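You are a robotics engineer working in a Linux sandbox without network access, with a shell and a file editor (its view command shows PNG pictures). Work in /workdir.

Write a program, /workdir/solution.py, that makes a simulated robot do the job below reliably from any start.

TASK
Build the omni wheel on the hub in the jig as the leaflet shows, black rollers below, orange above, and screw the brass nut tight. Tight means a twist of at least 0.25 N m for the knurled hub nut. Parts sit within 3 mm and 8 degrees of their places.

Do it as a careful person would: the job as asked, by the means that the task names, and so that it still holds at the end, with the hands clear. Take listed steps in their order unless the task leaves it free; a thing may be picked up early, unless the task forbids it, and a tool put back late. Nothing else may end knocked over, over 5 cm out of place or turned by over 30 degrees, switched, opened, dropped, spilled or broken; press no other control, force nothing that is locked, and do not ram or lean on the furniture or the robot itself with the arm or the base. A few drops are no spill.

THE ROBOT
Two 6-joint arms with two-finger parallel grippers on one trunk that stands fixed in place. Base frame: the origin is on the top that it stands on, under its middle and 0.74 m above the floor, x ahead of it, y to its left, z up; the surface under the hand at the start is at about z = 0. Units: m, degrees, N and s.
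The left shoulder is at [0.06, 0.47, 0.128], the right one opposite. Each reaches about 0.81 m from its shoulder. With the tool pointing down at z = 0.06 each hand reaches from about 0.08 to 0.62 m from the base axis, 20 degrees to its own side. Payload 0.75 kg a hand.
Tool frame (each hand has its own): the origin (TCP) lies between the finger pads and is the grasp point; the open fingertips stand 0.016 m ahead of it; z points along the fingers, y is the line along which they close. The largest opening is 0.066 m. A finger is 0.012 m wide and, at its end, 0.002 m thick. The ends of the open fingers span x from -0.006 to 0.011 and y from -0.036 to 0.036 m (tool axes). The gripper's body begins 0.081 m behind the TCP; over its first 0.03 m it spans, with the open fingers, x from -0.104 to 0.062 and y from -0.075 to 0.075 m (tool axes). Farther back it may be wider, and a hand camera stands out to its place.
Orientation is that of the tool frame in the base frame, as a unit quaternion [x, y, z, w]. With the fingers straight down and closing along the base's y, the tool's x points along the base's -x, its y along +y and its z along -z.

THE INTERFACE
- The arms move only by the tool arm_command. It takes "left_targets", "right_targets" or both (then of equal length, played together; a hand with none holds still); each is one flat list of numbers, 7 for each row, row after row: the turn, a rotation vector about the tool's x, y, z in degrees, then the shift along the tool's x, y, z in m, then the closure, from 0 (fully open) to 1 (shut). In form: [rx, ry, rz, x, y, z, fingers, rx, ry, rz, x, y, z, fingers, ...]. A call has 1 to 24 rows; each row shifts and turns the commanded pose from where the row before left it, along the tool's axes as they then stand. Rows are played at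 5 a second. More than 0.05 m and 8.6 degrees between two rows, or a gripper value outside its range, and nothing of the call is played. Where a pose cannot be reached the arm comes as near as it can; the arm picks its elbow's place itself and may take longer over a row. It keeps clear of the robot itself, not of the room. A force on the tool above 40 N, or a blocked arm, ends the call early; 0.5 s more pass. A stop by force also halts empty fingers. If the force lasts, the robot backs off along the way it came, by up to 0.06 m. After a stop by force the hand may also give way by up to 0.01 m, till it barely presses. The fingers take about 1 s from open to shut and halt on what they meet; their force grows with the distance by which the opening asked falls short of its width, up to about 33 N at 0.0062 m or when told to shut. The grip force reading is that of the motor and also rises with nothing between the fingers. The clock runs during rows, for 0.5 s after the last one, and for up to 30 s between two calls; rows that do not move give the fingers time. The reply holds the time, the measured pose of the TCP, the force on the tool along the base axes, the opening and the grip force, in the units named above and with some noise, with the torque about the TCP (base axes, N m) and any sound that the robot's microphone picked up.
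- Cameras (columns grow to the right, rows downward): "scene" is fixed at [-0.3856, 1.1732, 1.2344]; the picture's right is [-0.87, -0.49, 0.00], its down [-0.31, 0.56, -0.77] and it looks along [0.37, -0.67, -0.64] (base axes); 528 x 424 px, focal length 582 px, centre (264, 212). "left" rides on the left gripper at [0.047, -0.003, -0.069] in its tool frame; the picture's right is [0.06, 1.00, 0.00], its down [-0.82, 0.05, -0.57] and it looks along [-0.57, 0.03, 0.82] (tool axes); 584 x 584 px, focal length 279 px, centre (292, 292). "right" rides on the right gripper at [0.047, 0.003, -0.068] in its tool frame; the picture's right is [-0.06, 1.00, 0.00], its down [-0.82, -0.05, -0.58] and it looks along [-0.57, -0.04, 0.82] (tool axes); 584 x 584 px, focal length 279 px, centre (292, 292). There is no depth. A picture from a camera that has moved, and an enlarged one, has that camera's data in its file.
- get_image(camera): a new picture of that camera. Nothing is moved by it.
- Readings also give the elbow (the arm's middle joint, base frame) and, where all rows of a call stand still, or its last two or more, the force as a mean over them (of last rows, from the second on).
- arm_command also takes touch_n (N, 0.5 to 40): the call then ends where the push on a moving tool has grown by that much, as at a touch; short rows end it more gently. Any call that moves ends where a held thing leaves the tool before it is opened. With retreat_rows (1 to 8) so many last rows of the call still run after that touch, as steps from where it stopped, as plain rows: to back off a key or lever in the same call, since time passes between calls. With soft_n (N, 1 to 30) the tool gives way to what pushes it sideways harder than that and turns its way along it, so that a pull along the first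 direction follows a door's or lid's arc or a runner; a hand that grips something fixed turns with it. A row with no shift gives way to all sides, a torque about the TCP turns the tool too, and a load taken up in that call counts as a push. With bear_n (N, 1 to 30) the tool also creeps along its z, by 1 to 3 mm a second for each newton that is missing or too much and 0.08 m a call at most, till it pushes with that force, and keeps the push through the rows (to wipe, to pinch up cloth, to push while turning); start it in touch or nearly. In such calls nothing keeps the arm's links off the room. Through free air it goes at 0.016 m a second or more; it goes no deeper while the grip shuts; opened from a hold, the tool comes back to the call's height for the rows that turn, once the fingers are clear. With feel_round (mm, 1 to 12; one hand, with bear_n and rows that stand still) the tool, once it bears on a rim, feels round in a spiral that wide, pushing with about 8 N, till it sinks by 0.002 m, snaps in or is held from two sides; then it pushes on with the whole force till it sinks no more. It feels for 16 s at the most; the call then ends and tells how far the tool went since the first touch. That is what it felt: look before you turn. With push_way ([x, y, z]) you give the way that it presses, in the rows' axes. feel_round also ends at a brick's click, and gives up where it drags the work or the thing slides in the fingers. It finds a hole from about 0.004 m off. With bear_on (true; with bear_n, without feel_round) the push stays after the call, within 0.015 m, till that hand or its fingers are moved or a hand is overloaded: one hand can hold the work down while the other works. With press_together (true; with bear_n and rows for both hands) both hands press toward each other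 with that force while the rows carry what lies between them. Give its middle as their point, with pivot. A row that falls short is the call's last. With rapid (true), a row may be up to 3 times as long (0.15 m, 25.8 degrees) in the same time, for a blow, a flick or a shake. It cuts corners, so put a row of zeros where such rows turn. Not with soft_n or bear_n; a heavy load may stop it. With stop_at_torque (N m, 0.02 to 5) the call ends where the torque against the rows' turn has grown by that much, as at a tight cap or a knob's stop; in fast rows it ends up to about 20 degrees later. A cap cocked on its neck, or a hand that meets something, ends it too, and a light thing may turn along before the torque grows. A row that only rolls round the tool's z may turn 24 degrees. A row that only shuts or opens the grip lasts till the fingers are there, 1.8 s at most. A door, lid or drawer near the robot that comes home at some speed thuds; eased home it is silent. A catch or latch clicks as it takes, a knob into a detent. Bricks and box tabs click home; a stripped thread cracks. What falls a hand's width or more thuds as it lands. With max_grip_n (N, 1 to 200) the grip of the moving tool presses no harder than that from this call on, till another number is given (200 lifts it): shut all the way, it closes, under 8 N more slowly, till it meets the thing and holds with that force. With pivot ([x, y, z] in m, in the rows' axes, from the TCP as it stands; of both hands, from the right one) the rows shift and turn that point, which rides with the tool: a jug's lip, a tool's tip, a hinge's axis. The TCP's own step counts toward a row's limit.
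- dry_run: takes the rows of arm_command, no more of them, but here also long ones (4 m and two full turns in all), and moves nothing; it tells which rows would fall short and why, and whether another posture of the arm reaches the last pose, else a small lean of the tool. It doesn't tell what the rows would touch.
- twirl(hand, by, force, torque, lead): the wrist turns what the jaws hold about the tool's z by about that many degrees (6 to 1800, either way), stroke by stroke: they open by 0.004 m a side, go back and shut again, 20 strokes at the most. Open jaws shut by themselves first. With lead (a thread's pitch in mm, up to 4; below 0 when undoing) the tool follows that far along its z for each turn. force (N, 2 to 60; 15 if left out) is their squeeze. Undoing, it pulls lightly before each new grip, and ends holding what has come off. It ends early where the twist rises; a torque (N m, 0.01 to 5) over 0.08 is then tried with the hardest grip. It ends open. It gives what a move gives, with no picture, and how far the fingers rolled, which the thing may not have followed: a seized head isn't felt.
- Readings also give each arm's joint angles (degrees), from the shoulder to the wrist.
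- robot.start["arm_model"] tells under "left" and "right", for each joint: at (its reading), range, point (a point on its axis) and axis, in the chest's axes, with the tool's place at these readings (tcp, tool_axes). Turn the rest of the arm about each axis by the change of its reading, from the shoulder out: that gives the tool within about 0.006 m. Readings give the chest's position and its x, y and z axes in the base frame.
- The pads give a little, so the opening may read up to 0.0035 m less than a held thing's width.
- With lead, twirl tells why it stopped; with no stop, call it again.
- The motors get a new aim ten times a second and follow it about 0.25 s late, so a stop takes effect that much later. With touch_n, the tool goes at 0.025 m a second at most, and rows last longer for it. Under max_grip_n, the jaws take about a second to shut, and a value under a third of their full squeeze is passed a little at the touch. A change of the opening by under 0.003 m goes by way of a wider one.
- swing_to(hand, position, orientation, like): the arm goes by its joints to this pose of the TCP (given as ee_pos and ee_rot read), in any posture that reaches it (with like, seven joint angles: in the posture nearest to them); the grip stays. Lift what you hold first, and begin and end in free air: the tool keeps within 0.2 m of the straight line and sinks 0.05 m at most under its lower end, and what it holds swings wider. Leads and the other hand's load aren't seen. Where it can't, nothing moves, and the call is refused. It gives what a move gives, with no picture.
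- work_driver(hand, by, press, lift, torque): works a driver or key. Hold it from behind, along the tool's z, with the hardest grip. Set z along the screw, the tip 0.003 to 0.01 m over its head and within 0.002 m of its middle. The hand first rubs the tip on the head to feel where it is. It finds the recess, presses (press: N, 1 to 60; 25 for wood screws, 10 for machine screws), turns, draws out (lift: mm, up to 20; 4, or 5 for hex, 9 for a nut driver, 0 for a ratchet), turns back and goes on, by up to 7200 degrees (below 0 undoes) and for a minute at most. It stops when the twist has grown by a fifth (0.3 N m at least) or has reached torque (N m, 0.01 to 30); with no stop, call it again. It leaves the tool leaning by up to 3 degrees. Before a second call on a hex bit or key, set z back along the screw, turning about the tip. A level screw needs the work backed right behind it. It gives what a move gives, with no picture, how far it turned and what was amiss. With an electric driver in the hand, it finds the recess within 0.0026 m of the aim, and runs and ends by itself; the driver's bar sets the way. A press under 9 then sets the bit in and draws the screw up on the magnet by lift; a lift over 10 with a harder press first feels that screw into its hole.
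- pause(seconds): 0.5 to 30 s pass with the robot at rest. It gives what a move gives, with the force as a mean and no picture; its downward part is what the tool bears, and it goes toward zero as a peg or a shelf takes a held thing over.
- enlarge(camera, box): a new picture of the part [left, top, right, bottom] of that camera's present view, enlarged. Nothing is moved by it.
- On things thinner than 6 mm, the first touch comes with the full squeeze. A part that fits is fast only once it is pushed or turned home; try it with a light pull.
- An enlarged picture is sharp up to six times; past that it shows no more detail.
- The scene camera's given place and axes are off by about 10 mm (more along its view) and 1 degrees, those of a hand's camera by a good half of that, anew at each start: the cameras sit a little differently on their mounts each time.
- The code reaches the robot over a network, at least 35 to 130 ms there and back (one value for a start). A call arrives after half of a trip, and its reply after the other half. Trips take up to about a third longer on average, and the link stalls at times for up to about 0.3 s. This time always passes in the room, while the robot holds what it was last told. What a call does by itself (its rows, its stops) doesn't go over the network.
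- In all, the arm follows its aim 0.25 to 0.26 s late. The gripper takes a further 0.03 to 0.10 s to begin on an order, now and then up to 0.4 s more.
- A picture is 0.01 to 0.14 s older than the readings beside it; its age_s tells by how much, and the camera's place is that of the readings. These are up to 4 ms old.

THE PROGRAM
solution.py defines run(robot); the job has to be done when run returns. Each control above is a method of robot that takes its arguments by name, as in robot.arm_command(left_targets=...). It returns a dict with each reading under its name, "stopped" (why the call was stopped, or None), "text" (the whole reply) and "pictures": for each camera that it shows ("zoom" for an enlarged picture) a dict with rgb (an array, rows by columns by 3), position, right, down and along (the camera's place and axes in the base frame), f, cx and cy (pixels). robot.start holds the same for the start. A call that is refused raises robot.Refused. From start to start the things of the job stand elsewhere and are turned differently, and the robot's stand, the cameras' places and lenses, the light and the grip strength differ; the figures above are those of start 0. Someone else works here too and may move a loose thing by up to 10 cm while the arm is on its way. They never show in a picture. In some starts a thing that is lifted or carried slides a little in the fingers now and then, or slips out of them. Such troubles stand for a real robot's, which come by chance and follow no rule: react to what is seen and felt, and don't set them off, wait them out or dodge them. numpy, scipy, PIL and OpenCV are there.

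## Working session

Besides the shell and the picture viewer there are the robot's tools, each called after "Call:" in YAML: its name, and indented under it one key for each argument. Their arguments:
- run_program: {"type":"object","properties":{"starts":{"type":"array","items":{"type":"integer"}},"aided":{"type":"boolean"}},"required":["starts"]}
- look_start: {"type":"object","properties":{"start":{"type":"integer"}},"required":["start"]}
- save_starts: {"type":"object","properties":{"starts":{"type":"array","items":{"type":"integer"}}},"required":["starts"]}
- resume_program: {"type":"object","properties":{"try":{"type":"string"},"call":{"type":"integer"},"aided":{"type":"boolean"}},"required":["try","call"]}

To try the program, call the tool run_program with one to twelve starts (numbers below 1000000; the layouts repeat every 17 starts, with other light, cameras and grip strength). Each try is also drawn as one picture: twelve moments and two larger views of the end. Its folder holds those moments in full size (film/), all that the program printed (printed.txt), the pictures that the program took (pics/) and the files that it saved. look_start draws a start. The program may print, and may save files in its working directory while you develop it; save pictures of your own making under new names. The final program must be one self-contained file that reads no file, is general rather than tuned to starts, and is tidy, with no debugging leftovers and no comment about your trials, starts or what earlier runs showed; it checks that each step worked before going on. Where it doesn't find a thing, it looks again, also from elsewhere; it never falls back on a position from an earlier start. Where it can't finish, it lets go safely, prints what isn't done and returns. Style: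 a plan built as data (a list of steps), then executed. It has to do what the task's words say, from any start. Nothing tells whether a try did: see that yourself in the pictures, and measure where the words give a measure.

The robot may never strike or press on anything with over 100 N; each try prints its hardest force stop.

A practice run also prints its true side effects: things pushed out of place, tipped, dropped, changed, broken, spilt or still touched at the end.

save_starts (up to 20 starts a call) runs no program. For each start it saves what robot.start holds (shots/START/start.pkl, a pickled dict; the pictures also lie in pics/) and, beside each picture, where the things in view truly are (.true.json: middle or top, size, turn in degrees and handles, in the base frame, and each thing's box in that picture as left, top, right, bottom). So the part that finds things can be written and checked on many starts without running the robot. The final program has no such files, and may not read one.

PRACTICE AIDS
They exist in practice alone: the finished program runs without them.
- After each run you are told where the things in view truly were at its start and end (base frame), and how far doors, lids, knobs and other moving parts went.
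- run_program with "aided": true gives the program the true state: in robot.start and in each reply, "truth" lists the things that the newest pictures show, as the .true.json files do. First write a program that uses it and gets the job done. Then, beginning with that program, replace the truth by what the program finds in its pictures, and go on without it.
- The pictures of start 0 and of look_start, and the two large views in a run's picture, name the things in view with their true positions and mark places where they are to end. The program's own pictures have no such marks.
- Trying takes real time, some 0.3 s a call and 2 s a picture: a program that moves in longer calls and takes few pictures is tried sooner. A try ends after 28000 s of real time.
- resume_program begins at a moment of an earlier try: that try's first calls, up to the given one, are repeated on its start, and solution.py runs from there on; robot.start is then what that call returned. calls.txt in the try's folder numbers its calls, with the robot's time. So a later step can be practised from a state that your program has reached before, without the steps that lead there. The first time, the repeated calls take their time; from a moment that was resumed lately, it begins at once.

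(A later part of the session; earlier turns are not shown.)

```bash
cd /workdir && cat src/h_world.py src/i_plan.py
```

```text
# ---------------------------------------------------------------- what stands on the table

LOOSE_KINDS = (*PLATES, *ROLLERS, "nut")
BOARD_TOP, JIG_FOOT_TOP = 8.3 * MM, 5.6 * MM
LEAFLET_SLOPE, LEAFLET_HEIGHT = 2.1, 0.27


@dataclass(eq=False)
class Thing:
    kind: str
    T: np.ndarray
    score: float = 1.0
    seen_from: float = 1.0
    failures: int = 0

    @property
    def place(self):
        return self.T[:3, 3]


def cell_of(point):
    return tuple(int(np.clip(round((v - axis[0]) / CELL), 0, len(axis) - 1)) for v, axis in zip(point, (TABLE_X, TABLE_Y)))


def large_patches(mask, area):
    """The convex hulls of a mask's large patches."""
    mask = cv2.morphologyEx(mask.astype(np.uint8), cv2.MORPH_OPEN, np.ones((3, 3), np.uint8))
    hulls = np.zeros_like(mask)
    for outline in cv2.findContours(mask, cv2.RETR_EXTERNAL, cv2.CHAIN_APPROX_SIMPLE)[0]:
        if cv2.contourArea(outline) * CELL ** 2 > area:
            cv2.fillConvexPoly(hulls, cv2.convexHull(outline), 1)
    return hulls > 0


def column(centre, profile):
    return Lathe(millimetres(profile), []).skin()[::3] + (centre[0], centre[1], 0.0)


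def cylinder_gap(points, radius, low, high):
    return np.maximum(np.hypot(points[:, 0], points[:, 1]) - radius, np.maximum(low - points[:, 2], points[:, 2] - high))


class World:
    """The loose parts, the parts that are built in (the jig first), and everything else that is in the way."""

    def __init__(self, jig, views, arms):
        self.loose, self.built = [], [Thing("jig", jig)]
        self.map_table(views, arms)
        for view in views:
            self.note(view)

    @property
    def hub(self):
        return self.built[0].T

    def map_table(self, views, arms):
        """Where the table is, and points on the boards, the leaflets, the post and the arms' feet."""
        names = ("table", "wood", "paper")
        votes, seen = np.zeros((*TABLE.shape[:2], len(names))), np.zeros(TABLE.shape[:2])
        for view in views:
            laid, shown = view.from_above(np.dstack([view.colours()[name] for name in names]), 0.0)
            votes += laid * shown[..., None]
            seen += shown
        table, wood, paper = np.moveaxis(votes, 2, 0) / np.maximum(seen, 1)
        self.ground = cv2.morphologyEx(np.uint8(table > 0.3), cv2.MORPH_CLOSE, np.ones((55, 55), np.uint8)) > 0
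        self.board = large_patches(wood > 0.5, 0.004)
        self.board_points = lifted(TABLE[::2, ::2][self.board[::2, ::2]], BOARD_TOP)

        outside = (TABLE[..., 0] > self.hub[0, 3] + 0.12) | (TABLE[..., 1] > 0.56)
        leaflets = np.maximum.accumulate(large_patches(outside & (table < 0.15) & (paper > 0.4), 0.003), axis=0)
        height = np.minimum(np.cumsum(leaflets, axis=0) * CELL * LEAFLET_SLOPE, LEAFLET_HEIGHT)
        rim = leaflets & (cv2.erode(np.uint8(leaflets), np.ones((3, 3), np.uint8)) == 0)
        points = [np.dstack([TABLE, height])[::2, ::4][leaflets[::2, ::4]]]
        points += [lifted(TABLE[rim & (height > z)][::3], z) for z in np.arange(0, LEAFLET_HEIGHT, 0.015)]
        points.append(column((0, 0), [(0, 55), (60, 55), (80, 35), (450, 35)]))
        points += [column(arm.chain.shoulder, [(0, 106), (20, 106), (25, 75), (170, 75)]) for arm in arms]
        self.fixed = np.vstack(points)

        self.barred = leaflets | (np.abs(TABLE[..., 1]) > 0.68)
        for centre, radius in [((0, 0), 0.06)] + [(arm.chain.shoulder[:2], 0.1) for arm in arms]:
            self.barred |= np.linalg.norm(TABLE - centre, axis=2) < radius

    def floor(self, spot):
        """The height of what lies flat on the table at a spot."""
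        if (np.abs(apply(inv(self.hub), (*spot[:2], 0))[:2]) < (0.06, 0.035)).all():
            return JIG_FOOT_TOP
        return BOARD_TOP if self.board[cell_of(spot)] else 0.0

    def obstacles(self, near=None, without=None, extra=()):
        """Points that the hand must keep off, and points on boards and loose rollers, which it may brush."""
        hard, soft = [self.fixed], [self.board_points]
        for thing in [*self.loose, *self.built, *extra]:
            if thing is not without:
                (soft if thing.kind in ROLLERS and thing in self.loose else hard).append(apply(thing.T, SKINS[thing.kind]))
        sets = np.vstack(hard), np.vstack(soft)
        if near is None:
            return sets
        return [points[np.linalg.norm(points[:, :2] - near[:2], axis=1) < 0.09 + np.minimum(1.5 * points[:, 2], 0.15)]
                for points in sets]

    def of_kind(self, kind):
        return [thing for thing in self.loose if thing.kind == kind]

    def missing(self, kind):
        """How many parts of a kind are neither built in nor known to lie anywhere."""
        return (6 if kind in ROLLERS else 1) - sum(thing.kind == kind for thing in self.loose + self.built)

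    def on_wheel(self, place):
        return norm(place[:2] - self.hub[:2, 3]) < RIM + 5 * MM

    def reluctance(self, thing):
        """The cost of choosing a thing: sure sightings come first, and before all else what lies on the wheel."""
        return 12 * thing.failures + 30 * max(0, 0.75 - thing.score) - 40 * self.on_wheel(thing.place)

    def top_plate(self):
        return [thing for thing in self.built if thing.kind in ("jig", *PLATES)][-1]

    def covers(self, view, without=None):
        return [(SHAPES[thing.kind], view.local(thing.T)) for thing in self.built if thing is not without]

    def note(self, view):
        """Bring the loose parts up to date from a wide view."""
        eye, covers = view.camera[:3, 3], self.covers(view)
        for thing in list(self.loose):
            T, distance = view.local(thing.T), norm(thing.place - eye)
            enough = 0.45 if thing.kind in PLATES else 0.7
            if distance < max(thing.seen_from, 0.22) and in_view(view, thing.kind, T, covers) > enough:
                fit = fit_again(view, SHAPES[thing.kind], T, lying_spread(thing.kind, T), 10 * MM, covers)
                if fit.score > LOOKS[thing.kind].score and has_colour(view, thing.kind, fit.T):
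                    thing.T, thing.score, thing.seen_from = view.camera @ fit.T, fit.score, distance
                else:
                    self.loose.remove(thing)
        plate = self.top_plate()
        deck = plate.place[2] + SKINS[plate.kind][:, 2].max()
        for kind in LOOSE_KINDS:
            if self.missing(kind) > 0 or any(thing.score < 0.7 for thing in self.of_kind(kind)):
                for spot in colour_spots(view, kind):
                    self.consider(view, kind, spot, self.floor(spot), covers)
            if self.missing(kind) > 0 and plate.kind in PLATES and kind not in PLATES:
                for spot in filter(self.on_wheel, colour_spots(view, kind, deck - 6 * MM)):
                    self.consider(view, kind, spot, deck - 6 * MM, covers[:1])

    def consider(self, view, kind, spot, floor, covers):
        """Add what shows at a spot to the loose parts, if it is new and fits well."""
        eye, looks = view.camera[:3, 3], LOOKS[kind]

        def known(place, apart):
            return any(norm(np.cross(unit(place - eye), thing.place - eye)) < apart
                       for thing in self.loose + self.built if thing.kind == kind)

        if self.barred[cell_of(spot)] or known(np.array([*spot, floor + looks.height]), looks.radius + 4 * MM):
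            return
        if in_view(view, kind, view.local(shift(*spot, floor + looks.rest)), covers) < 0.6:
            return
        fit = fit_at(view, kind, spot, floor=floor)
        T = view.camera @ fit.T
        on_plate = any(norm(thing.place[:2] - T[:2, 3]) < RIM for thing in self.loose if thing.kind in PLATES)
        if fit.score < looks.score + (0.25 if on_plate else 0.1) or known(T[:3, 3], 1.4 * looks.radius):
            return
        if in_view(view, kind, fit.T, covers) > 0.6 and has_colour(view, kind, fit.T):
            self.loose.append(Thing(kind, T, fit.score, norm(T[:3, 3] - eye)))


# ---------------------------------------------------------------- room for the hand

HAND_BOXES = millimetres([[(-117, -81, -230), (75, 81, -73)], [(22, -28, -110), (75, 28, -55)]])
FINGER = millimetres([(-78, -30, 30, 40), (-55, -26, 25, 28), (-45, -25, 23, 26), (-33, -19, 21, 25),
                      (-12, -11.1, 14.3, 13.6), (15.5, -1.2, 8.8, 1.4)])


def hand_gap(T, opening, points):
    """How far the hand stays from the points and from the table."""
    local = apply(inv(T), points)
    x, side, z = local[:, 0], np.abs(local[:, 1]) - opening / 2, local[:, 2]
    low, high, thick = (np.interp(z, FINGER[:, 0], FINGER[:, k]) for k in (1, 2, 3))
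    gaps = [np.maximum.reduce([low - x, x - high, -side, side - thick, z - FINGER[-1, 0], FINGER[0, 0] - z])]
    gaps += [np.maximum(low - local, local - high).max(1) for low, high in HAND_BOXES]
    tips = apply(T, [(x, y * (opening / 2 + FINGER[-1, 3]), FINGER[-1, 0]) for x in FINGER[-1, 1:3] for y in (1, -1)])
    return float(min(np.min(gaps, initial=1.0), tips[:, 2].min()))


def load_gap(kind, T, points):
    """How far a part at T stays from the points and from the table."""
    skin = SKINS[kind]
    if kind in ROLLERS:
        gaps = cylinder_gap(apply(inv(T @ spin(EY, 90)), points), ROLLER_RADIUS, skin[:, 0].min(), skin[:, 0].max())
    else:
        gaps = cylinder_gap(apply(inv(T), points), np.hypot(skin[:, 0], skin[:, 1]).max(), 0.0, skin[:, 2].max())
    return float(min(np.min(gaps, initial=1.0), apply(T, skin)[:, 2].min()))


# ---------------------------------------------------------------- choosing arm, grip and route

TIP = 15.5 * MM
HOVER, LIFT = 50 * MM, 45 * MM


@dataclass
class Handling:
    """How to hold one kind of part. `grips` are tool poses in its frame; `twins` are turns that leave it the same.

    Both come with costs. On the way down it is lined up at the heights `looks` over its seat, and checked at `checks`.
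    """
    width: float
    grips: list
    twins: list
    looks: np.ndarray
    checks: np.ndarray


def grip_at(point, pitch, pad):
    """The tool pose that has the pads' point `pad` (x, z) on `point`, pitched about the line of closing."""
    return shift(*millimetres(point)) @ spin(EY, pitch) @ pose(DOWN) @ shift(-pad[0] * MM, 0, -pad[1] * MM)


def plate_handling(spoke, height, looks, checks):
    grips = [(0.5 * abs(pitch - 8), spin(EZ, spoke) @ grip_at((43, 0, height), pitch, (3.2, 11))) for pitch in (8, 13, 3, 18)]
    return Handling(15 * MM, grips, [(0, spin(EZ, 60 * k)) for k in range(6)], millimetres(looks), millimetres(checks))


ROLLER_HANDLING = Handling(
    2 * ROLLER_RADIUS,
    [(0.4 * abs(pitch), grip_at((0, 0, 0), pitch, (3.5, 9))) for pitch in (0, 8, -8, 16, -16, 24, -24)],
    [(0.6 * abs(lean), spin(EZ, flip) @ spin(EX, lean)) for lean in (0, 6, -6, 12, -12, 18, -18) for flip in (0, 180)],
    millimetres([17]), millimetres([8, -0.5]))

HANDLING = {
    "blue": plate_handling(30, 7.5, (79, 60), (48, 24, 0)),
    "white": plate_handling(0, 21, (67, 48), (36, 18, 0)),
    "green": plate_handling(0, 7.5, (37, 18), (6, 0)),
    "black": ROLLER_HANDLING,
    "orange": ROLLER_HANDLING,
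    "nut": Handling(41.4 * MM,
                    [(abs(pitch), grip_at((0, 0, 7.5), pitch, (0, 11))) for pitch in (0, 10, -10, 20, -20)],
                    [(0, spin(EZ, 20 * k)) for k in range(18)], millimetres([22]), millimetres([])),
}


@dataclass
class Stance:
    """How an arm holds a part at some place: the part's pose, turned to suit, and the tool's."""
    cost: float
    part: np.ndarray
    tool: np.ndarray
    opening: float


@dataclass
class Job:
    """One part to be carried by one arm, to its seat or else to a better place on the table."""
    cost: float
    thing: Thing
    arm: Arm
    grip: np.ndarray
    take: Stance
    put: Stance
    to_seat: bool = True


def strain(arm, poses):
    """The cost of the arm's postures at these tool poses; infinite where it cannot take one."""
    q, cost = None, 0.0
    for T in poses:
        wrist = apply(T, (0, 0, -arm.chain.hand)) - arm.chain.shoulder
        q = arm.solve(T, q) if norm(wrist) < arm.chain.span else None
        if arm.chain.slack(q) < 4 or q[2] < np.radians(18):
            return np.inf
        cost = max(cost, 0.4 * (40 - np.degrees(q[2])), 0.5 * (18 - arm.chain.slack(q)), 0.03 * abs(np.degrees(q[5])))
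    return cost


def stance(arm, kind, T, grip, obstacles, rise, spares, bound=np.inf):
    """The cheapest stance under `bound` for a part at T, with room to open by one of `spares` and back off."""
    handling, (hard, soft), best = HANDLING[kind], obstacles, None
    for cost, twin in handling.twins:
        tool = T @ twin @ grip
        if cost >= bound or tool[2, 2] > -0.82:
            continue
        ends = [tool @ shift(z=-HOVER), shift(z=rise) @ tool]
        cost += strain(arm, [tool, *ends])
        for narrowness, spare in enumerate(spares):
            if cost + 3 * narrowness < bound:
                opening, way = handling.width + 2 * spare, [tool @ shift(z=-back) for back in millimetres([0, 6, 20])]
                gap, brush = (min(hand_gap(at, opening, points) for at in way) / MM for points in (hard, soft))
                gap = min(gap, *(hand_gap(at, opening, hard) / MM - 5 for at in ends))
                total = cost + 3 * narrowness + 3 * max(0, 3 - gap) + 3 * max(0, 2 - brush)
                if gap > 0.3 and total < bound:
                    best, bound = Stance(total, T @ twin, tool, opening), total
    return best


def taking(world, arm, thing, grip, bound=np.inf, extra=()):
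    obstacles = world.obstacles(thing.place, thing, extra)
    if min(load_gap(thing.kind, shift(z=rise) @ thing.T, obstacles[0]) for rise in (LIFT / 2, LIFT)) < -1 * MM:
        return None
    return stance(arm, thing.kind, thing.T, grip, obstacles, LIFT, millimetres([6, 3.5]), bound)


def seating(world, arm, kind, seat, grip, extra=()):
    obstacles = world.obstacles(seat[:3, 3], None, extra)
    return stance(arm, kind, seat, grip, obstacles, HANDLING[kind].looks[0] + 15 * MM, millimetres([3]))


def seat_options(world, arms, kind, seat, extra=()):
    """Each arm and grip with which a part can be seated: (cost, arm, grip, stance), the cheapest first."""
    grips = HANDLING[kind].grips[:1 if kind == "nut" else None]
    options = [(cost, arm, grip, seating(world, arm, kind, seat, grip, extra)) for arm in arms for cost, grip in grips]
    return sorted([(cost + put.cost, arm, grip, put) for cost, arm, grip, put in options if put], key=lambda o: o[0])


def direct_job(world, things, options, bound=np.inf, extra=()):
    """The cheapest job under `bound` that carries one of the things straight to its seat."""
    best = None
    for cost, arm, grip, put in options:
        for thing in things:
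            before = cost + world.reluctance(thing)
            take = before < bound and taking(world, arm, thing, grip, bound - before, extra)
            if take:
                bound = before + take.cost
                best = Job(bound, thing, arm, grip, take, put)
    return best


def free_spots(world, thing):
    """Places on the bare table with room round them for a thing, well away from the wheel."""
    radius = LOOKS[thing.kind].radius
    blocked = ~world.ground | world.barred | world.board
    blocked |= np.linalg.norm(TABLE - world.hub[:2, 3], axis=2) < RIM + 35 * MM
    for points in world.obstacles(without=thing):
        cells = np.rint((points[:, :2] - TABLE[0, 0]) / CELL).astype(int)
        blocked[tuple(np.clip(cells, 0, np.array(blocked.shape) - 1).T)] = True
    room = cv2.distanceTransform(np.uint8(~blocked), cv2.DIST_L2, 5) * CELL
    needed = radius + (15 * MM if thing.kind in PLATES else 30 * MM)
    return TABLE[::6, ::6][room[::6, ::6] > needed]


def relay_job(world, arms, things, options, extra=()):
    """A job that lays one of the things where it can be taken well for one of the seat options."""
    best = None
    for thing in things:
        kind, spots = thing.kind, free_spots(world, thing)
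        takes = [(cost, arm, grip, taking(world, arm, thing, grip)) for arm in arms for cost, grip in HANDLING[kind].grips]
        takes = [(cost + take.cost + world.reluctance(thing), arm, grip, take) for cost, arm, grip, take in takes if take]
        for cost, arm, grip, take in sorted(takes, key=lambda option: option[0])[:4]:
            if best and cost + options[0][0] >= best.cost - 3:
                break
            stretch = [max(abs(one.distance(spot) - 0.4) for one in (arm, options[0][1])) + 0.1 * norm(spot - thing.place[:2])
                       for spot in spots]
            for spot in spots[np.argsort(stretch)[:12:3]]:
                for yaw in (0, 45, 90, 135) if kind in ROLLERS else (0, 30) if kind in PLATES else (0,):
                    laid = Thing(kind, pose(turn(EZ, arm.facing(spot) + yaw), (*spot, LOOKS[kind].rest)))
                    bound = best.cost - cost if best else np.inf
                    put = stance(arm, kind, laid.T, grip, world.obstacles(laid.place, thing), LIFT, millimetres([5]),
                                 bound - options[0][0])
                    onward = put and direct_job(world, [laid], options, bound - put.cost, extra)
                    if onward:
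                        best = Job(cost + put.cost + onward.cost, thing, arm, grip, take, put, False)
    return best


def raised(arm, q, height):
    """Joint angles with the tool lifted to a height, drawn in toward the shoulder as far as that needs."""
    T = arm.at(q)
    inward = unit((arm.chain.shoulder - T[:3, 3]) * (1, 1, 0))
    for drawn in np.arange(0, 0.2, 0.01):
        found = arm.solve(shift(*(drawn * inward + max(0, height - T[2, 3]) * EZ)) @ T, q)
        if arm.chain.slack(found) > 3 and found[2] > np.radians(18):
            return found
    return q


def route(world, arm, goal, opening, load=None):
    """Joint angles to swing through to the goal, clear of everything. `load`: kind and grip of a held part."""
    points = np.vstack(world.obstacles())

    def gap(q):
        T = arm.at(q)
        near = points[(np.linalg.norm(points - T[:3, 3], axis=1) < 0.3) & (points[:, 2] > T[2, 3] - 0.1)]
        return min(hand_gap(T, opening, near), load_gap(load[0], T @ inv(load[1]), near) if load else 1.0)

    def clear(a, b):
        count, ends = int(np.degrees(np.abs(b - a) * (1, 1, 1, 0.5, 0.5, 0.2)).max() / 1.5) + 2, (gap(a), gap(b))
        for k in range(1, count):
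            needed = min(20 * MM, 0.7 * ends[0] + 0.3 * MM * k, 0.7 * ends[1] + 0.3 * MM * (count - k))
            if gap(a + (b - a) * k / count) < needed:
                return False
        return True

    for height in (0.0, 0.1, 0.14, 0.18, 0.22):
        start, end = raised(arm, arm.q, height), raised(arm, goal, height)
        for stops in ([start, goal], [end, goal], [start, end, goal]):
            stops = [q for q, last in zip(stops, [arm.q] + stops) if np.abs(q - last).max() > 0.003] or [goal]
            if all(clear(a, b) for a, b in zip([arm.q] + stops, stops)):
                return stops
    raise Trouble("there is no clear way for the %s arm" % arm.side)
```

```bash
cd /workdir && cat src/j_steps.py src/k_plan.py dev.py
```

```text
# ---------------------------------------------------------------- the steps

# Views of the table, about each shoulder: radius, lean of the fingers, and headings (outward is positive).
SURVEY = ((0.16, 0, (0, -85)), (0.27, 10, (-75, -10)), (0.40, 15, (-8, -38, -72)))
# Views of the hub: distance, lean and roll.
HUB_VIEWS = ((0.17, 12, -80), (0.17, 22, 80), (0.2, 32, 0))
SURVEY_HEIGHT = 0.24


class Builder:
    def __init__(self, robot):
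        self.robot = robot
        self.arms = [Arm(robot, side) for side in ("left", "right")]
        self.world = None

    # ---- looking

    def view(self, arm, around=None):
        """A picture from the hand's camera, enlarged round some points if they are given."""
        if around is None:
            return View(self.robot.get_image(camera=arm.side)["pictures"][arm.side], arm)
        pixels = arm.lens.pixels(apply(inv(arm.tool @ arm.mount), around))
        half = min(np.ptp(pixels, axis=0).max() / 2, arm.lens.size.min() / 2)
        middle = np.clip((pixels.min(0) + pixels.max(0)) / 2, half, arm.lens.size - half)
        box = [int(v) for v in (*(middle - half), *(middle + half))]
        return View(self.robot.enlarge(camera=arm.side, box=box)["pictures"]["zoom"], arm)

    def look(self, arm):
        view = self.view(arm).mask_fingers()
        self.world.note(view)
        return view

    def sight_fingers(self, arm):
        """Find the fingertips in the hand's camera, half open and open."""
        sightings = []
        for opening in (25 * MM, FULL_OPENING):
            arm.grip(opening)
            view = self.view(arm, millimetres([(0, 55, 0), (0, -55, 0)]) @ arm.tool[:3, :3].T + arm.tool[:3, 3])
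            sightings.append((view, "fingers", fit_fingers(view, min(opening, 65.8 * MM))))
        sightings.sort(key=lambda sighting: -sighting[2].score)
        arm.mount = inv(sightings[0][2].T)
        return sightings[:1] + [sighting for sighting in sightings[1:] if sighting[2].score > 0.85]

    def survey(self):
        """Look over the table with both hands, calibrate the arms on what they see, and map it."""
        views, sightings = [], []
        for arm in self.arms:
            arm.swing(arm.parked)
        for arm in self.arms:
            sightings += self.sight_fingers(arm)
            for radius, lean, azimuths in SURVEY:
                for azimuth in azimuths:
                    arm.swing(arm.solve(arm.outward(arm.sign * azimuth, radius, SURVEY_HEIGHT, lean)))
                    views.append(self.view(arm).mask_fingers())
            arm.swing(arm.parked)
        sightings += sight(views, PLATES, rough=True)
        calibrate(self.arms, sightings, np.eye(4))
        jigs = sight(views, ["jig"])
        if not jigs:
            raise Trouble("the jig is not to be seen")
        view, _, fit = max(jigs, key=lambda sighting: sighting[2].score)
        hub, close = upright(view.camera @ fit.T), []
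        for arm in self.arms:
            for distance, lean, roll in HUB_VIEWS:
                lean += 8 * (arm.distance(hub[:3, 3]) > 0.53)
                out, up = distance * np.sin(np.radians(lean)), distance * np.cos(np.radians(lean))
                q = arm.solve(arm.outward(arm.facing(hub[:3, 3]), arm.distance(hub[:3, 3]) - out, 0.03 + up, lean, roll))
                if arm.chain.slack(q) > 2:
                    arm.swing(q)
                    close.append(self.view(arm).mask_fingers())
            arm.swing(arm.parked)
        jigs += sight(close, ["jig"])
        hub = calibrate(self.arms, sightings + sight(close, PLATES) + [turned_like(s, hub) for s in jigs], hub)
        self.world = World(hub, views + close, self.arms)

    def search(self, kind, turned=0):
        """Look over the table again until all parts of a kind are found, the wheel and its surroundings first."""
        hub = self.world.hub[:3, 3]
        for arm in sorted(self.arms, key=lambda arm: norm(arm.tool[:3, 3] - hub)):
            places = [(arm.facing(hub) + turned, arm.distance(hub) - 0.08, 0.19, 22)]
            places += [(arm.sign * azimuth + turned, radius + 0.03, 0.2, lean)
                       for radius, lean, azimuths in SURVEY[::-1] for azimuth in azimuths[::-1]]
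            for place in places:
                if self.world.missing(kind) <= 0:
                    return
                try:
                    self.travel(arm, arm.outward(*place))
                    arm.grip(FULL_OPENING)
                except Trouble:
                    continue
                self.look(arm)

    # ---- moving

    def travel(self, arm, T, load=None):
        """Bring a tool to a pose through free air, with the other arm out of the way."""
        other, = (one for one in self.arms if one is not arm)
        if np.abs(other.q - other.parked).max() > 0.1:
            self.swing(other, other.parked)
        self.swing(arm, arm.solve(T), load)

    def swing(self, arm, q, load=None):
        if arm.chain.slack(q) < 1:
            raise Trouble("the %s arm cannot reach the pose" % arm.side)
        for stop in route(self.world, arm, q, arm.opening, load):
            arm.swing(stop)

    def pick(self, job):
        """Take a loose part, looking at it again from just above."""
        arm, thing = job.arm, job.thing
        for _ in range(3):
            self.travel(arm, job.take.tool @ shift(z=-HOVER))
            arm.grip(job.take.opening)
            self.look(arm)
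            if thing not in self.world.loose:
                raise Trouble("the %s part is not where it was" % thing.kind)
            before, job.take = job.take, taking(self.world, arm, thing, job.grip)
            if job.take is None:
                raise Trouble("the %s part cannot be taken as planned" % thing.kind)
            if angle_of(inv(before.tool) @ job.take.tool) < 15 and norm((before.tool - job.take.tool)[:3, 3]) < 15 * MM:
                break
        arm.grip(job.take.opening)
        arm.move(job.take.tool @ shift(z=-25 * MM), job.take.tool)
        arm.grip(0.0)
        job.grip = inv(job.take.part) @ arm.tool
        self.check_hold(job)
        self.world.loose.remove(thing)
        arm.move(shift(z=LIFT) @ arm.tool, step=10 * MM)
        self.check_hold(job)

    def holds(self, job):
        return job.arm.closure == 1 and -6 * MM < job.arm.opening - HANDLING[job.thing.kind].width < 5 * MM

    def check_hold(self, job):
        if not self.holds(job):
            raise Trouble("the %s part is not in the fingers" % job.thing.kind)

    def see_held(self, job, view):
        """Measure how the part sits in the fingers; gives its shape and pose in the picture."""
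        kind, mount = job.thing.kind, job.arm.mount
        fit = fit_again(view, SHAPES[kind], inv(job.grip @ mount), HELD_SPREAD[kind], 6 * MM)
        if fit.score < 0.4:
            raise Trouble("the %s part is not seen in the fingers" % kind)
        job.grip = inv(mount @ fit.T)
        return SHAPES[kind], fit.T

    def lay_down(self, job):
        """Put the held part on the table."""
        arm, kind = job.arm, job.thing.kind
        self.travel(arm, shift(z=LIFT) @ job.put.part @ job.grip, (kind, job.grip))
        self.check_hold(job)
        self.see_held(job, self.view(arm).mask_fingers())
        tool = job.put.part @ job.grip
        arm.move(shift(z=15 * MM) @ tool, shift(z=-1 * MM) @ tool)
        self.let_go(job)
        self.world.loose.append(Thing(kind, upright(job.put.part, LOOKS[kind].rest), failures=job.thing.failures))

    def let_go(self, job):
        job.arm.grip(job.put.opening)
        job.arm.move(job.arm.tool @ shift(z=-20 * MM), job.arm.tool @ shift(z=-HOVER), step=10 * MM)

    def recover(self, job):
        """After a mishap: put a held part back where it lay, or else open the fingers, and get clear."""
        arm, thing = job.arm, job.thing
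        thing.failures += 1
        if self.holds(job) and thing not in self.world.loose:
            try:
                arm.move(shift(z=max(0.0, 0.14 - arm.tool[2, 3]) if self.world.on_wheel(arm.tool[:3, 3]) else 0.0) @ arm.tool)
                job.put = job.take
                return self.lay_down(job)
            except Trouble as trouble:
                print("Mishap:", trouble)
        arm.grip(max(arm.opening + 6 * MM, job.take.opening))
        arm.back_off(HOVER if arm.tool[2, 3] < 0.12 else 0.0)
        self.look(arm)

    # ---- seating

    def wheel_shift(self, view, kind, covers, pressed=False):
        """The wheel's pose as a view shows it, against its pose in the map."""
        base = self.world.built[0] if kind in PLATES else self.world.top_plate()
        tilt = 1.5 if pressed else 0.3
        sigma = spread(2, 2, 1.5, 0.3, 0.3, 0.2) if kind in PLATES else spread(2, 2, 1.5, tilt, tilt, 1.5)
        covers = covers + self.world.covers(view, base)
        return view.camera @ fit_again(view, SHAPES[base.kind], view.local(base.T), sigma, 3 * MM, covers).T @ inv(base.T)

    def measure(self, job, pressed=False):
        """Picture the held part over the wheel; gives its seat as this arm sees it now, and the part's offset from that."""
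        arm, kind = job.arm, job.thing.kind
        self.check_hold(job)
        around = apply(arm.tool, millimetres([(-25, 0, 10), (50, 40, 25), (50, -40, 25)])) if kind in ROLLERS else None
        view = self.view(arm, around).mask_fingers()
        seat = self.wheel_shift(view, kind, [self.see_held(job, view)], pressed) @ job.put.part
        part = arm.tool @ inv(job.grip)
        return seat, np.append(part[:3, 3] - seat[:3, 3], angle_of(inv(seat) @ part))

    def line_up(self, job, height):
        """Bring the held part to a height straight over its seat; gives the seat's pose."""
        for _ in range(4):
            seat, offset = self.measure(job)
            if norm(offset[:2]) < 1.0 * MM and abs(offset[2] - height) < 3 * MM and offset[3] < 2:
                break
            job.arm.move(shift(z=height) @ seat @ job.grip)
        return seat

    def lower(self, job):
        """Bring the held part down into its seat, backing up and lining up anew where it catches."""
        arm, kind, handling = job.arm, job.thing.kind, HANDLING[job.thing.kind]
        self.travel(arm, shift(z=handling.looks[0] + 15 * MM) @ job.put.part @ job.grip, (kind, job.grip))
        for height in handling.looks:
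            seat = self.line_up(job, height)
        catches = 0
        for height in handling.checks:
            while True:
                arm.move(shift(z=height) @ seat @ job.grip)
                seen, offset = self.measure(job, pressed=True)
                if offset[2] < max(height, 0) + 2.5 * MM:
                    break
                catches += 1
                if catches > 4:
                    raise Trouble("the %s part does not go into its seat" % kind)
                clear = min(offset[2] + 4 * MM, handling.looks[-1])
                arm.move(shift(z=clear) @ seat @ job.grip)
                seat = self.line_up(job, clear)
        return seat

    def inspect(self, arm, kind, seat):
        """Look at a part that should be in its seat. It goes on the list of the built or of the loose parts."""
        around = seat[:3, 3] + 45 * MM * np.vstack([EX, -EX, EY, -EY]) if kind in ROLLERS else None
        view = self.view(arm, around).mask_fingers()
        sigma = spread(4, 4, 5, 0.1, 10, 10) if kind in ROLLERS else spread(2, 2, 8, 3, 3, 3)
        covers = self.world.covers(view)
        fit = fit_again(view, SHAPES[kind], view.local(seat), sigma, 8 * MM, covers)
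        if fit.score < 0.5 or not has_colour(view, kind, fit.T):
            return False
        T = inv(self.wheel_shift(view, kind, [(SHAPES[kind], fit.T)])) @ view.camera @ fit.T
        seated = norm(T[:3, 3] - seat[:3, 3]) < 2.5 * MM and abs(T[2, 3] - seat[2, 3]) < 1.8 * MM and angle_of(inv(seat) @ T) < 4
        print("   inspect v%d" % view.no, kind, untwist(inv(seat) @ T) * (1e3, 1e3, 1e3, 57.3, 57.3, 57.3), "%.2f" % fit.score, seated)
        if seated:
            self.world.built.append(Thing(kind, seat))
        else:
            self.world.loose.append(Thing(kind, T, fit.score, 0.15))
        return seated

    def screw(self, job, seat):
        """Set the nut on the thread and turn it down until it is tight."""
        arm = job.arm
        arm.move(shift(z=12 * MM) @ seat @ job.grip)
        print("nut on", self.measure(job)[1] * (1e3, 1e3, 1e3, 1))
        for _ in range(4):
            reply = arm.take(self.robot.twirl(hand=arm.side, by=900, force=15, torque=0.5, lead=2.5))
            print(reply["text"][:600], "\n", (arm.tool @ inv(job.grip))[:3, 3] / MM - seat[:3, 3] / MM)
            arm.aim, arm.closure = arm.resting(arm.q), 1 - arm.opening / FULL_OPENING
            self.view(arm)
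            if reply["stopped"]:
                break

    # ---- the steps of the plan

    def carry_out(self, job):
        """Do a job; tells whether it went as planned."""
        try:
            self.pick(job)
            if not job.to_seat:
                self.lay_down(job)
                return True
            seat = self.lower(job)
            if job.thing.kind == "nut":
                self.screw(job, seat)
            self.let_go(job)
            return self.inspect(job.arm, job.thing.kind, job.put.part)
        except Trouble as trouble:
            print("Mishap:", trouble)
            self.recover(job)
            return False

    def make_room(self, kind, seat, before):
        """Move away the parts of a kind that the parts `before`, once built in, would put out of the hand's reach."""
        world = self.world
        wheel = [Thing(other, world.hub @ place) for other, place in before]

        def hemmed_in(thing):
            return norm(thing.place[:2] - world.hub[:2, 3]) < 0.2 and not any(
                taking(world, arm, thing, grip, 25 - cost, wheel) for arm in self.arms for cost, grip in HANDLING[kind].grips)

        for _ in range(8):
            things = list(filter(hemmed_in, world.of_kind(kind)))
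            job = things and relay_job(world, self.arms, things, seat_options(world, self.arms, kind, world.hub @ seat, wheel), wheel)
            if not job:
                return
            self.carry_out(job)

    def install(self, kind, seat):
        """Get a part of a kind into its seat, by way of another place on the table if need be."""
        world = self.world
        for attempt in range(10):
            if not world.of_kind(kind) or (attempt and world.missing(kind) > 0):
                self.search(kind, 12 * (attempt % 3 - 1))
            things, options = world.of_kind(kind), seat_options(world, self.arms, kind, world.hub @ seat)
            job = options and (direct_job(world, things, options, 35) or relay_job(world, self.arms, things, options)
                               or direct_job(world, things, options))
            if not job:
                world.loose = [thing for thing in world.loose if thing.kind != kind]
            elif self.carry_out(job) and job.to_seat:
                return
        raise Trouble("the %s part could not be put in" % kind)


HELD_SPREAD = {kind: spread(4, 0.7, 3, 0.1, 8, 2) if kind in ROLLERS else spread(4, 4, 5, 6, 6, 3) for kind in HANDLING}


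# ---------------------------------------------------------------- the plan

def pockets(first, plate_top):
    """The six rollers' seats in a slotted plate."""
    place = shift(SLOT_MID, 0, plate_top - SLOT_DEPTH + 1.9 * MM) @ spin(EZ, 90)
    return [spin(EZ, first + 60 * k) @ place for k in range(6)]


# The parts in the leaflet's order, each with its seat in the jig's frame.
WHEEL = [("blue", shift(z=FLANGE_TOP)),
         *[("black", seat) for seat in pockets(0, FLANGE_TOP + 12 * MM)],
         ("white", shift(z=FLANGE_TOP + 12 * MM)),
         *[("orange", seat) for seat in pockets(30, FLANGE_TOP + 42 * MM)],
         ("green", shift(z=FLANGE_TOP + 42 * MM)),
         ("nut", shift(z=FLANGE_TOP + 54 * MM))]

# Each step: what it is called, and the builder's method that does it, with its arguments.
PLAN = [("look over the table", "survey", ()),
        *[("make room round the hub (%s)" % kind, "make_room", (kind, seat, WHEEL[:k]))
          for k, (kind, seat) in enumerate(WHEEL) if k and kind not in dict(WHEEL[k + 1:])],
        *[("put in part %d (%s)" % (k + 1, kind), "install", (kind, seat)) for k, (kind, seat) in enumerate(WHEEL)]]


def run(robot):
    builder = Builder(robot)
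    for number, (name, method, arguments) in enumerate(PLAN):
        try:
            getattr(builder, method)(*arguments)
        except Trouble as trouble:
            print("Stopped, because %s. Not done: %s." % (trouble, "; ".join(step[0] for step in PLAN[number:])))
            return
    print("The wheel is built and the nut is tight.")

import pickle,time,zlib,base64
LOG=[]
_fa=fit_again
def fit_again(view,shape,T,sigma,reach,covers=()):
    f=_fa(view,shape,T,sigma,reach,covers)
    name=lambda s:[k for k,v in SHAPES.items() if v is s][0]
    LOG.append((getattr(view,'no',-1),name(shape),T,f.T,f.score,f.count,[(name(c),t) for c,t in covers]))
    return f
_view=Builder.view; VIEWS=[]
def view(self,arm,around=None):
    v=_view(self,arm,around); v.no=len(VIEWS); VIEWS.append((arm.side,arm.opening,arm.mount.copy(),v.camera)); return v
Builder.view=view
def dump(): pickle.dump((LOG,VIEWS),open('log.pkl','wb'))
np.set_printoptions(precision=1,suppress=True,linewidth=200)
def start_key(robot): return 'k%d'%(int(np.abs(np.array(robot.start['pictures']['scene']['position'])*(1e4,1e7,1e10)).sum())%10**9)
def save_state(b,name):
    d={k:v for k,v in vars(b.world).items() if k not in('loose','built')}
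    open(name,'wb').write(zlib.compress(pickle.dumps((d,[vars(t) for t in b.world.loose],[vars(t) for t in b.world.built],[(a.offsets,a.mount) for a in b.arms]))))
def load_state(b,text):
    d,loose,built,cal=pickle.loads(zlib.decompress(base64.b64decode(text)))
    b.world=w=World.__new__(World); vars(w).update(d); w.loose=[Thing(**t) for t in loose]; w.built=[Thing(**t) for t in built]
    for a,(o,m) in zip(b.arms,cal): a.offsets,a.mount=o,m
_survey=Builder.survey
def survey(self):
    key=start_key(self.robot); t=time.time()
    if key in STATES:
        load_state(self,STATES[key])
        for a in self.arms: a.swing(a.parked)
    else:
        _survey(self); save_state(self,key+'.state')
    w=self.world; print('survey %.0fs'%(time.time()-t),w.hub[:3,3]*1000,[len(w.of_kind(k)) for k in LOOSE_KINDS])
Builder.survey=survey
T0=time.time(); MOVES=[]
_measure=Builder.measure
def measure(self,job,pressed=False):
    seat,off=_measure(self,job,pressed); a=job.arm; l=seat[:3,:3].T@off[:3] if job.thing.kind in ROLLERS else off[:3]
    if job.thing.kind in ROLLERS: x=seat[:3,0]; l=(off[:3]@x,off[:3]@np.cross(EZ,x),off[2])
    print('    %s v%d (%.1f %.1f %.1f) %.1fdeg s%.2f/%.2f Fz%.0f'%('P' if pressed else 'm',len(VIEWS)-1,*np.array(l)/MM,off[3],LOG[-2][4],LOG[-1][4],a.reply[a.side+'_contact_force'][2]))
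    return seat,off
Builder.measure=measure
_co=Builder.carry_out
def carry_out(self,job):
    lean=lambda T:np.degrees(np.arccos(-T[2,2]))
    print('%s %s %s cost %.0f from'%('SEAT' if job.to_seat else 'RELAY',job.thing.kind,job.arm.side,job.cost),job.thing.place/MM,'lean %.0f/%.0f v%d call %d t%.0f'%(lean(job.take.tool),lean(job.put.tool),len(VIEWS),CALLS[0],time.time()-T0))
    return _co(self,job)
Builder.carry_out=carry_out
_move=Arm.move
def move(self,*poses,**k):
    start=self.tool; _move(self,*poses,**k); MOVES.append((self.side,start,poses[-1],self.tool,self.q.copy(),self.closure,self.opening))
Arm.move=move
CALLS=[0]
class Counting:
    def __init__(s,r): s.r=r; s.start=r.start; s.Refused=r.Refused
    def __getattr__(s,n):
        f=getattr(s.r,n)
        def g(**k): CALLS[0]+=1; return f(**k)
        return g
def dump(): pickle.dump((LOG,VIEWS),open('log.pkl','wb')); pickle.dump(MOVES,open('moves.pkl','wb'))
_run=run
def run(robot):
    try: _run(Counting(robot))
    finally: dump(); print('real %.0f s'%(time.time()-T0))
```

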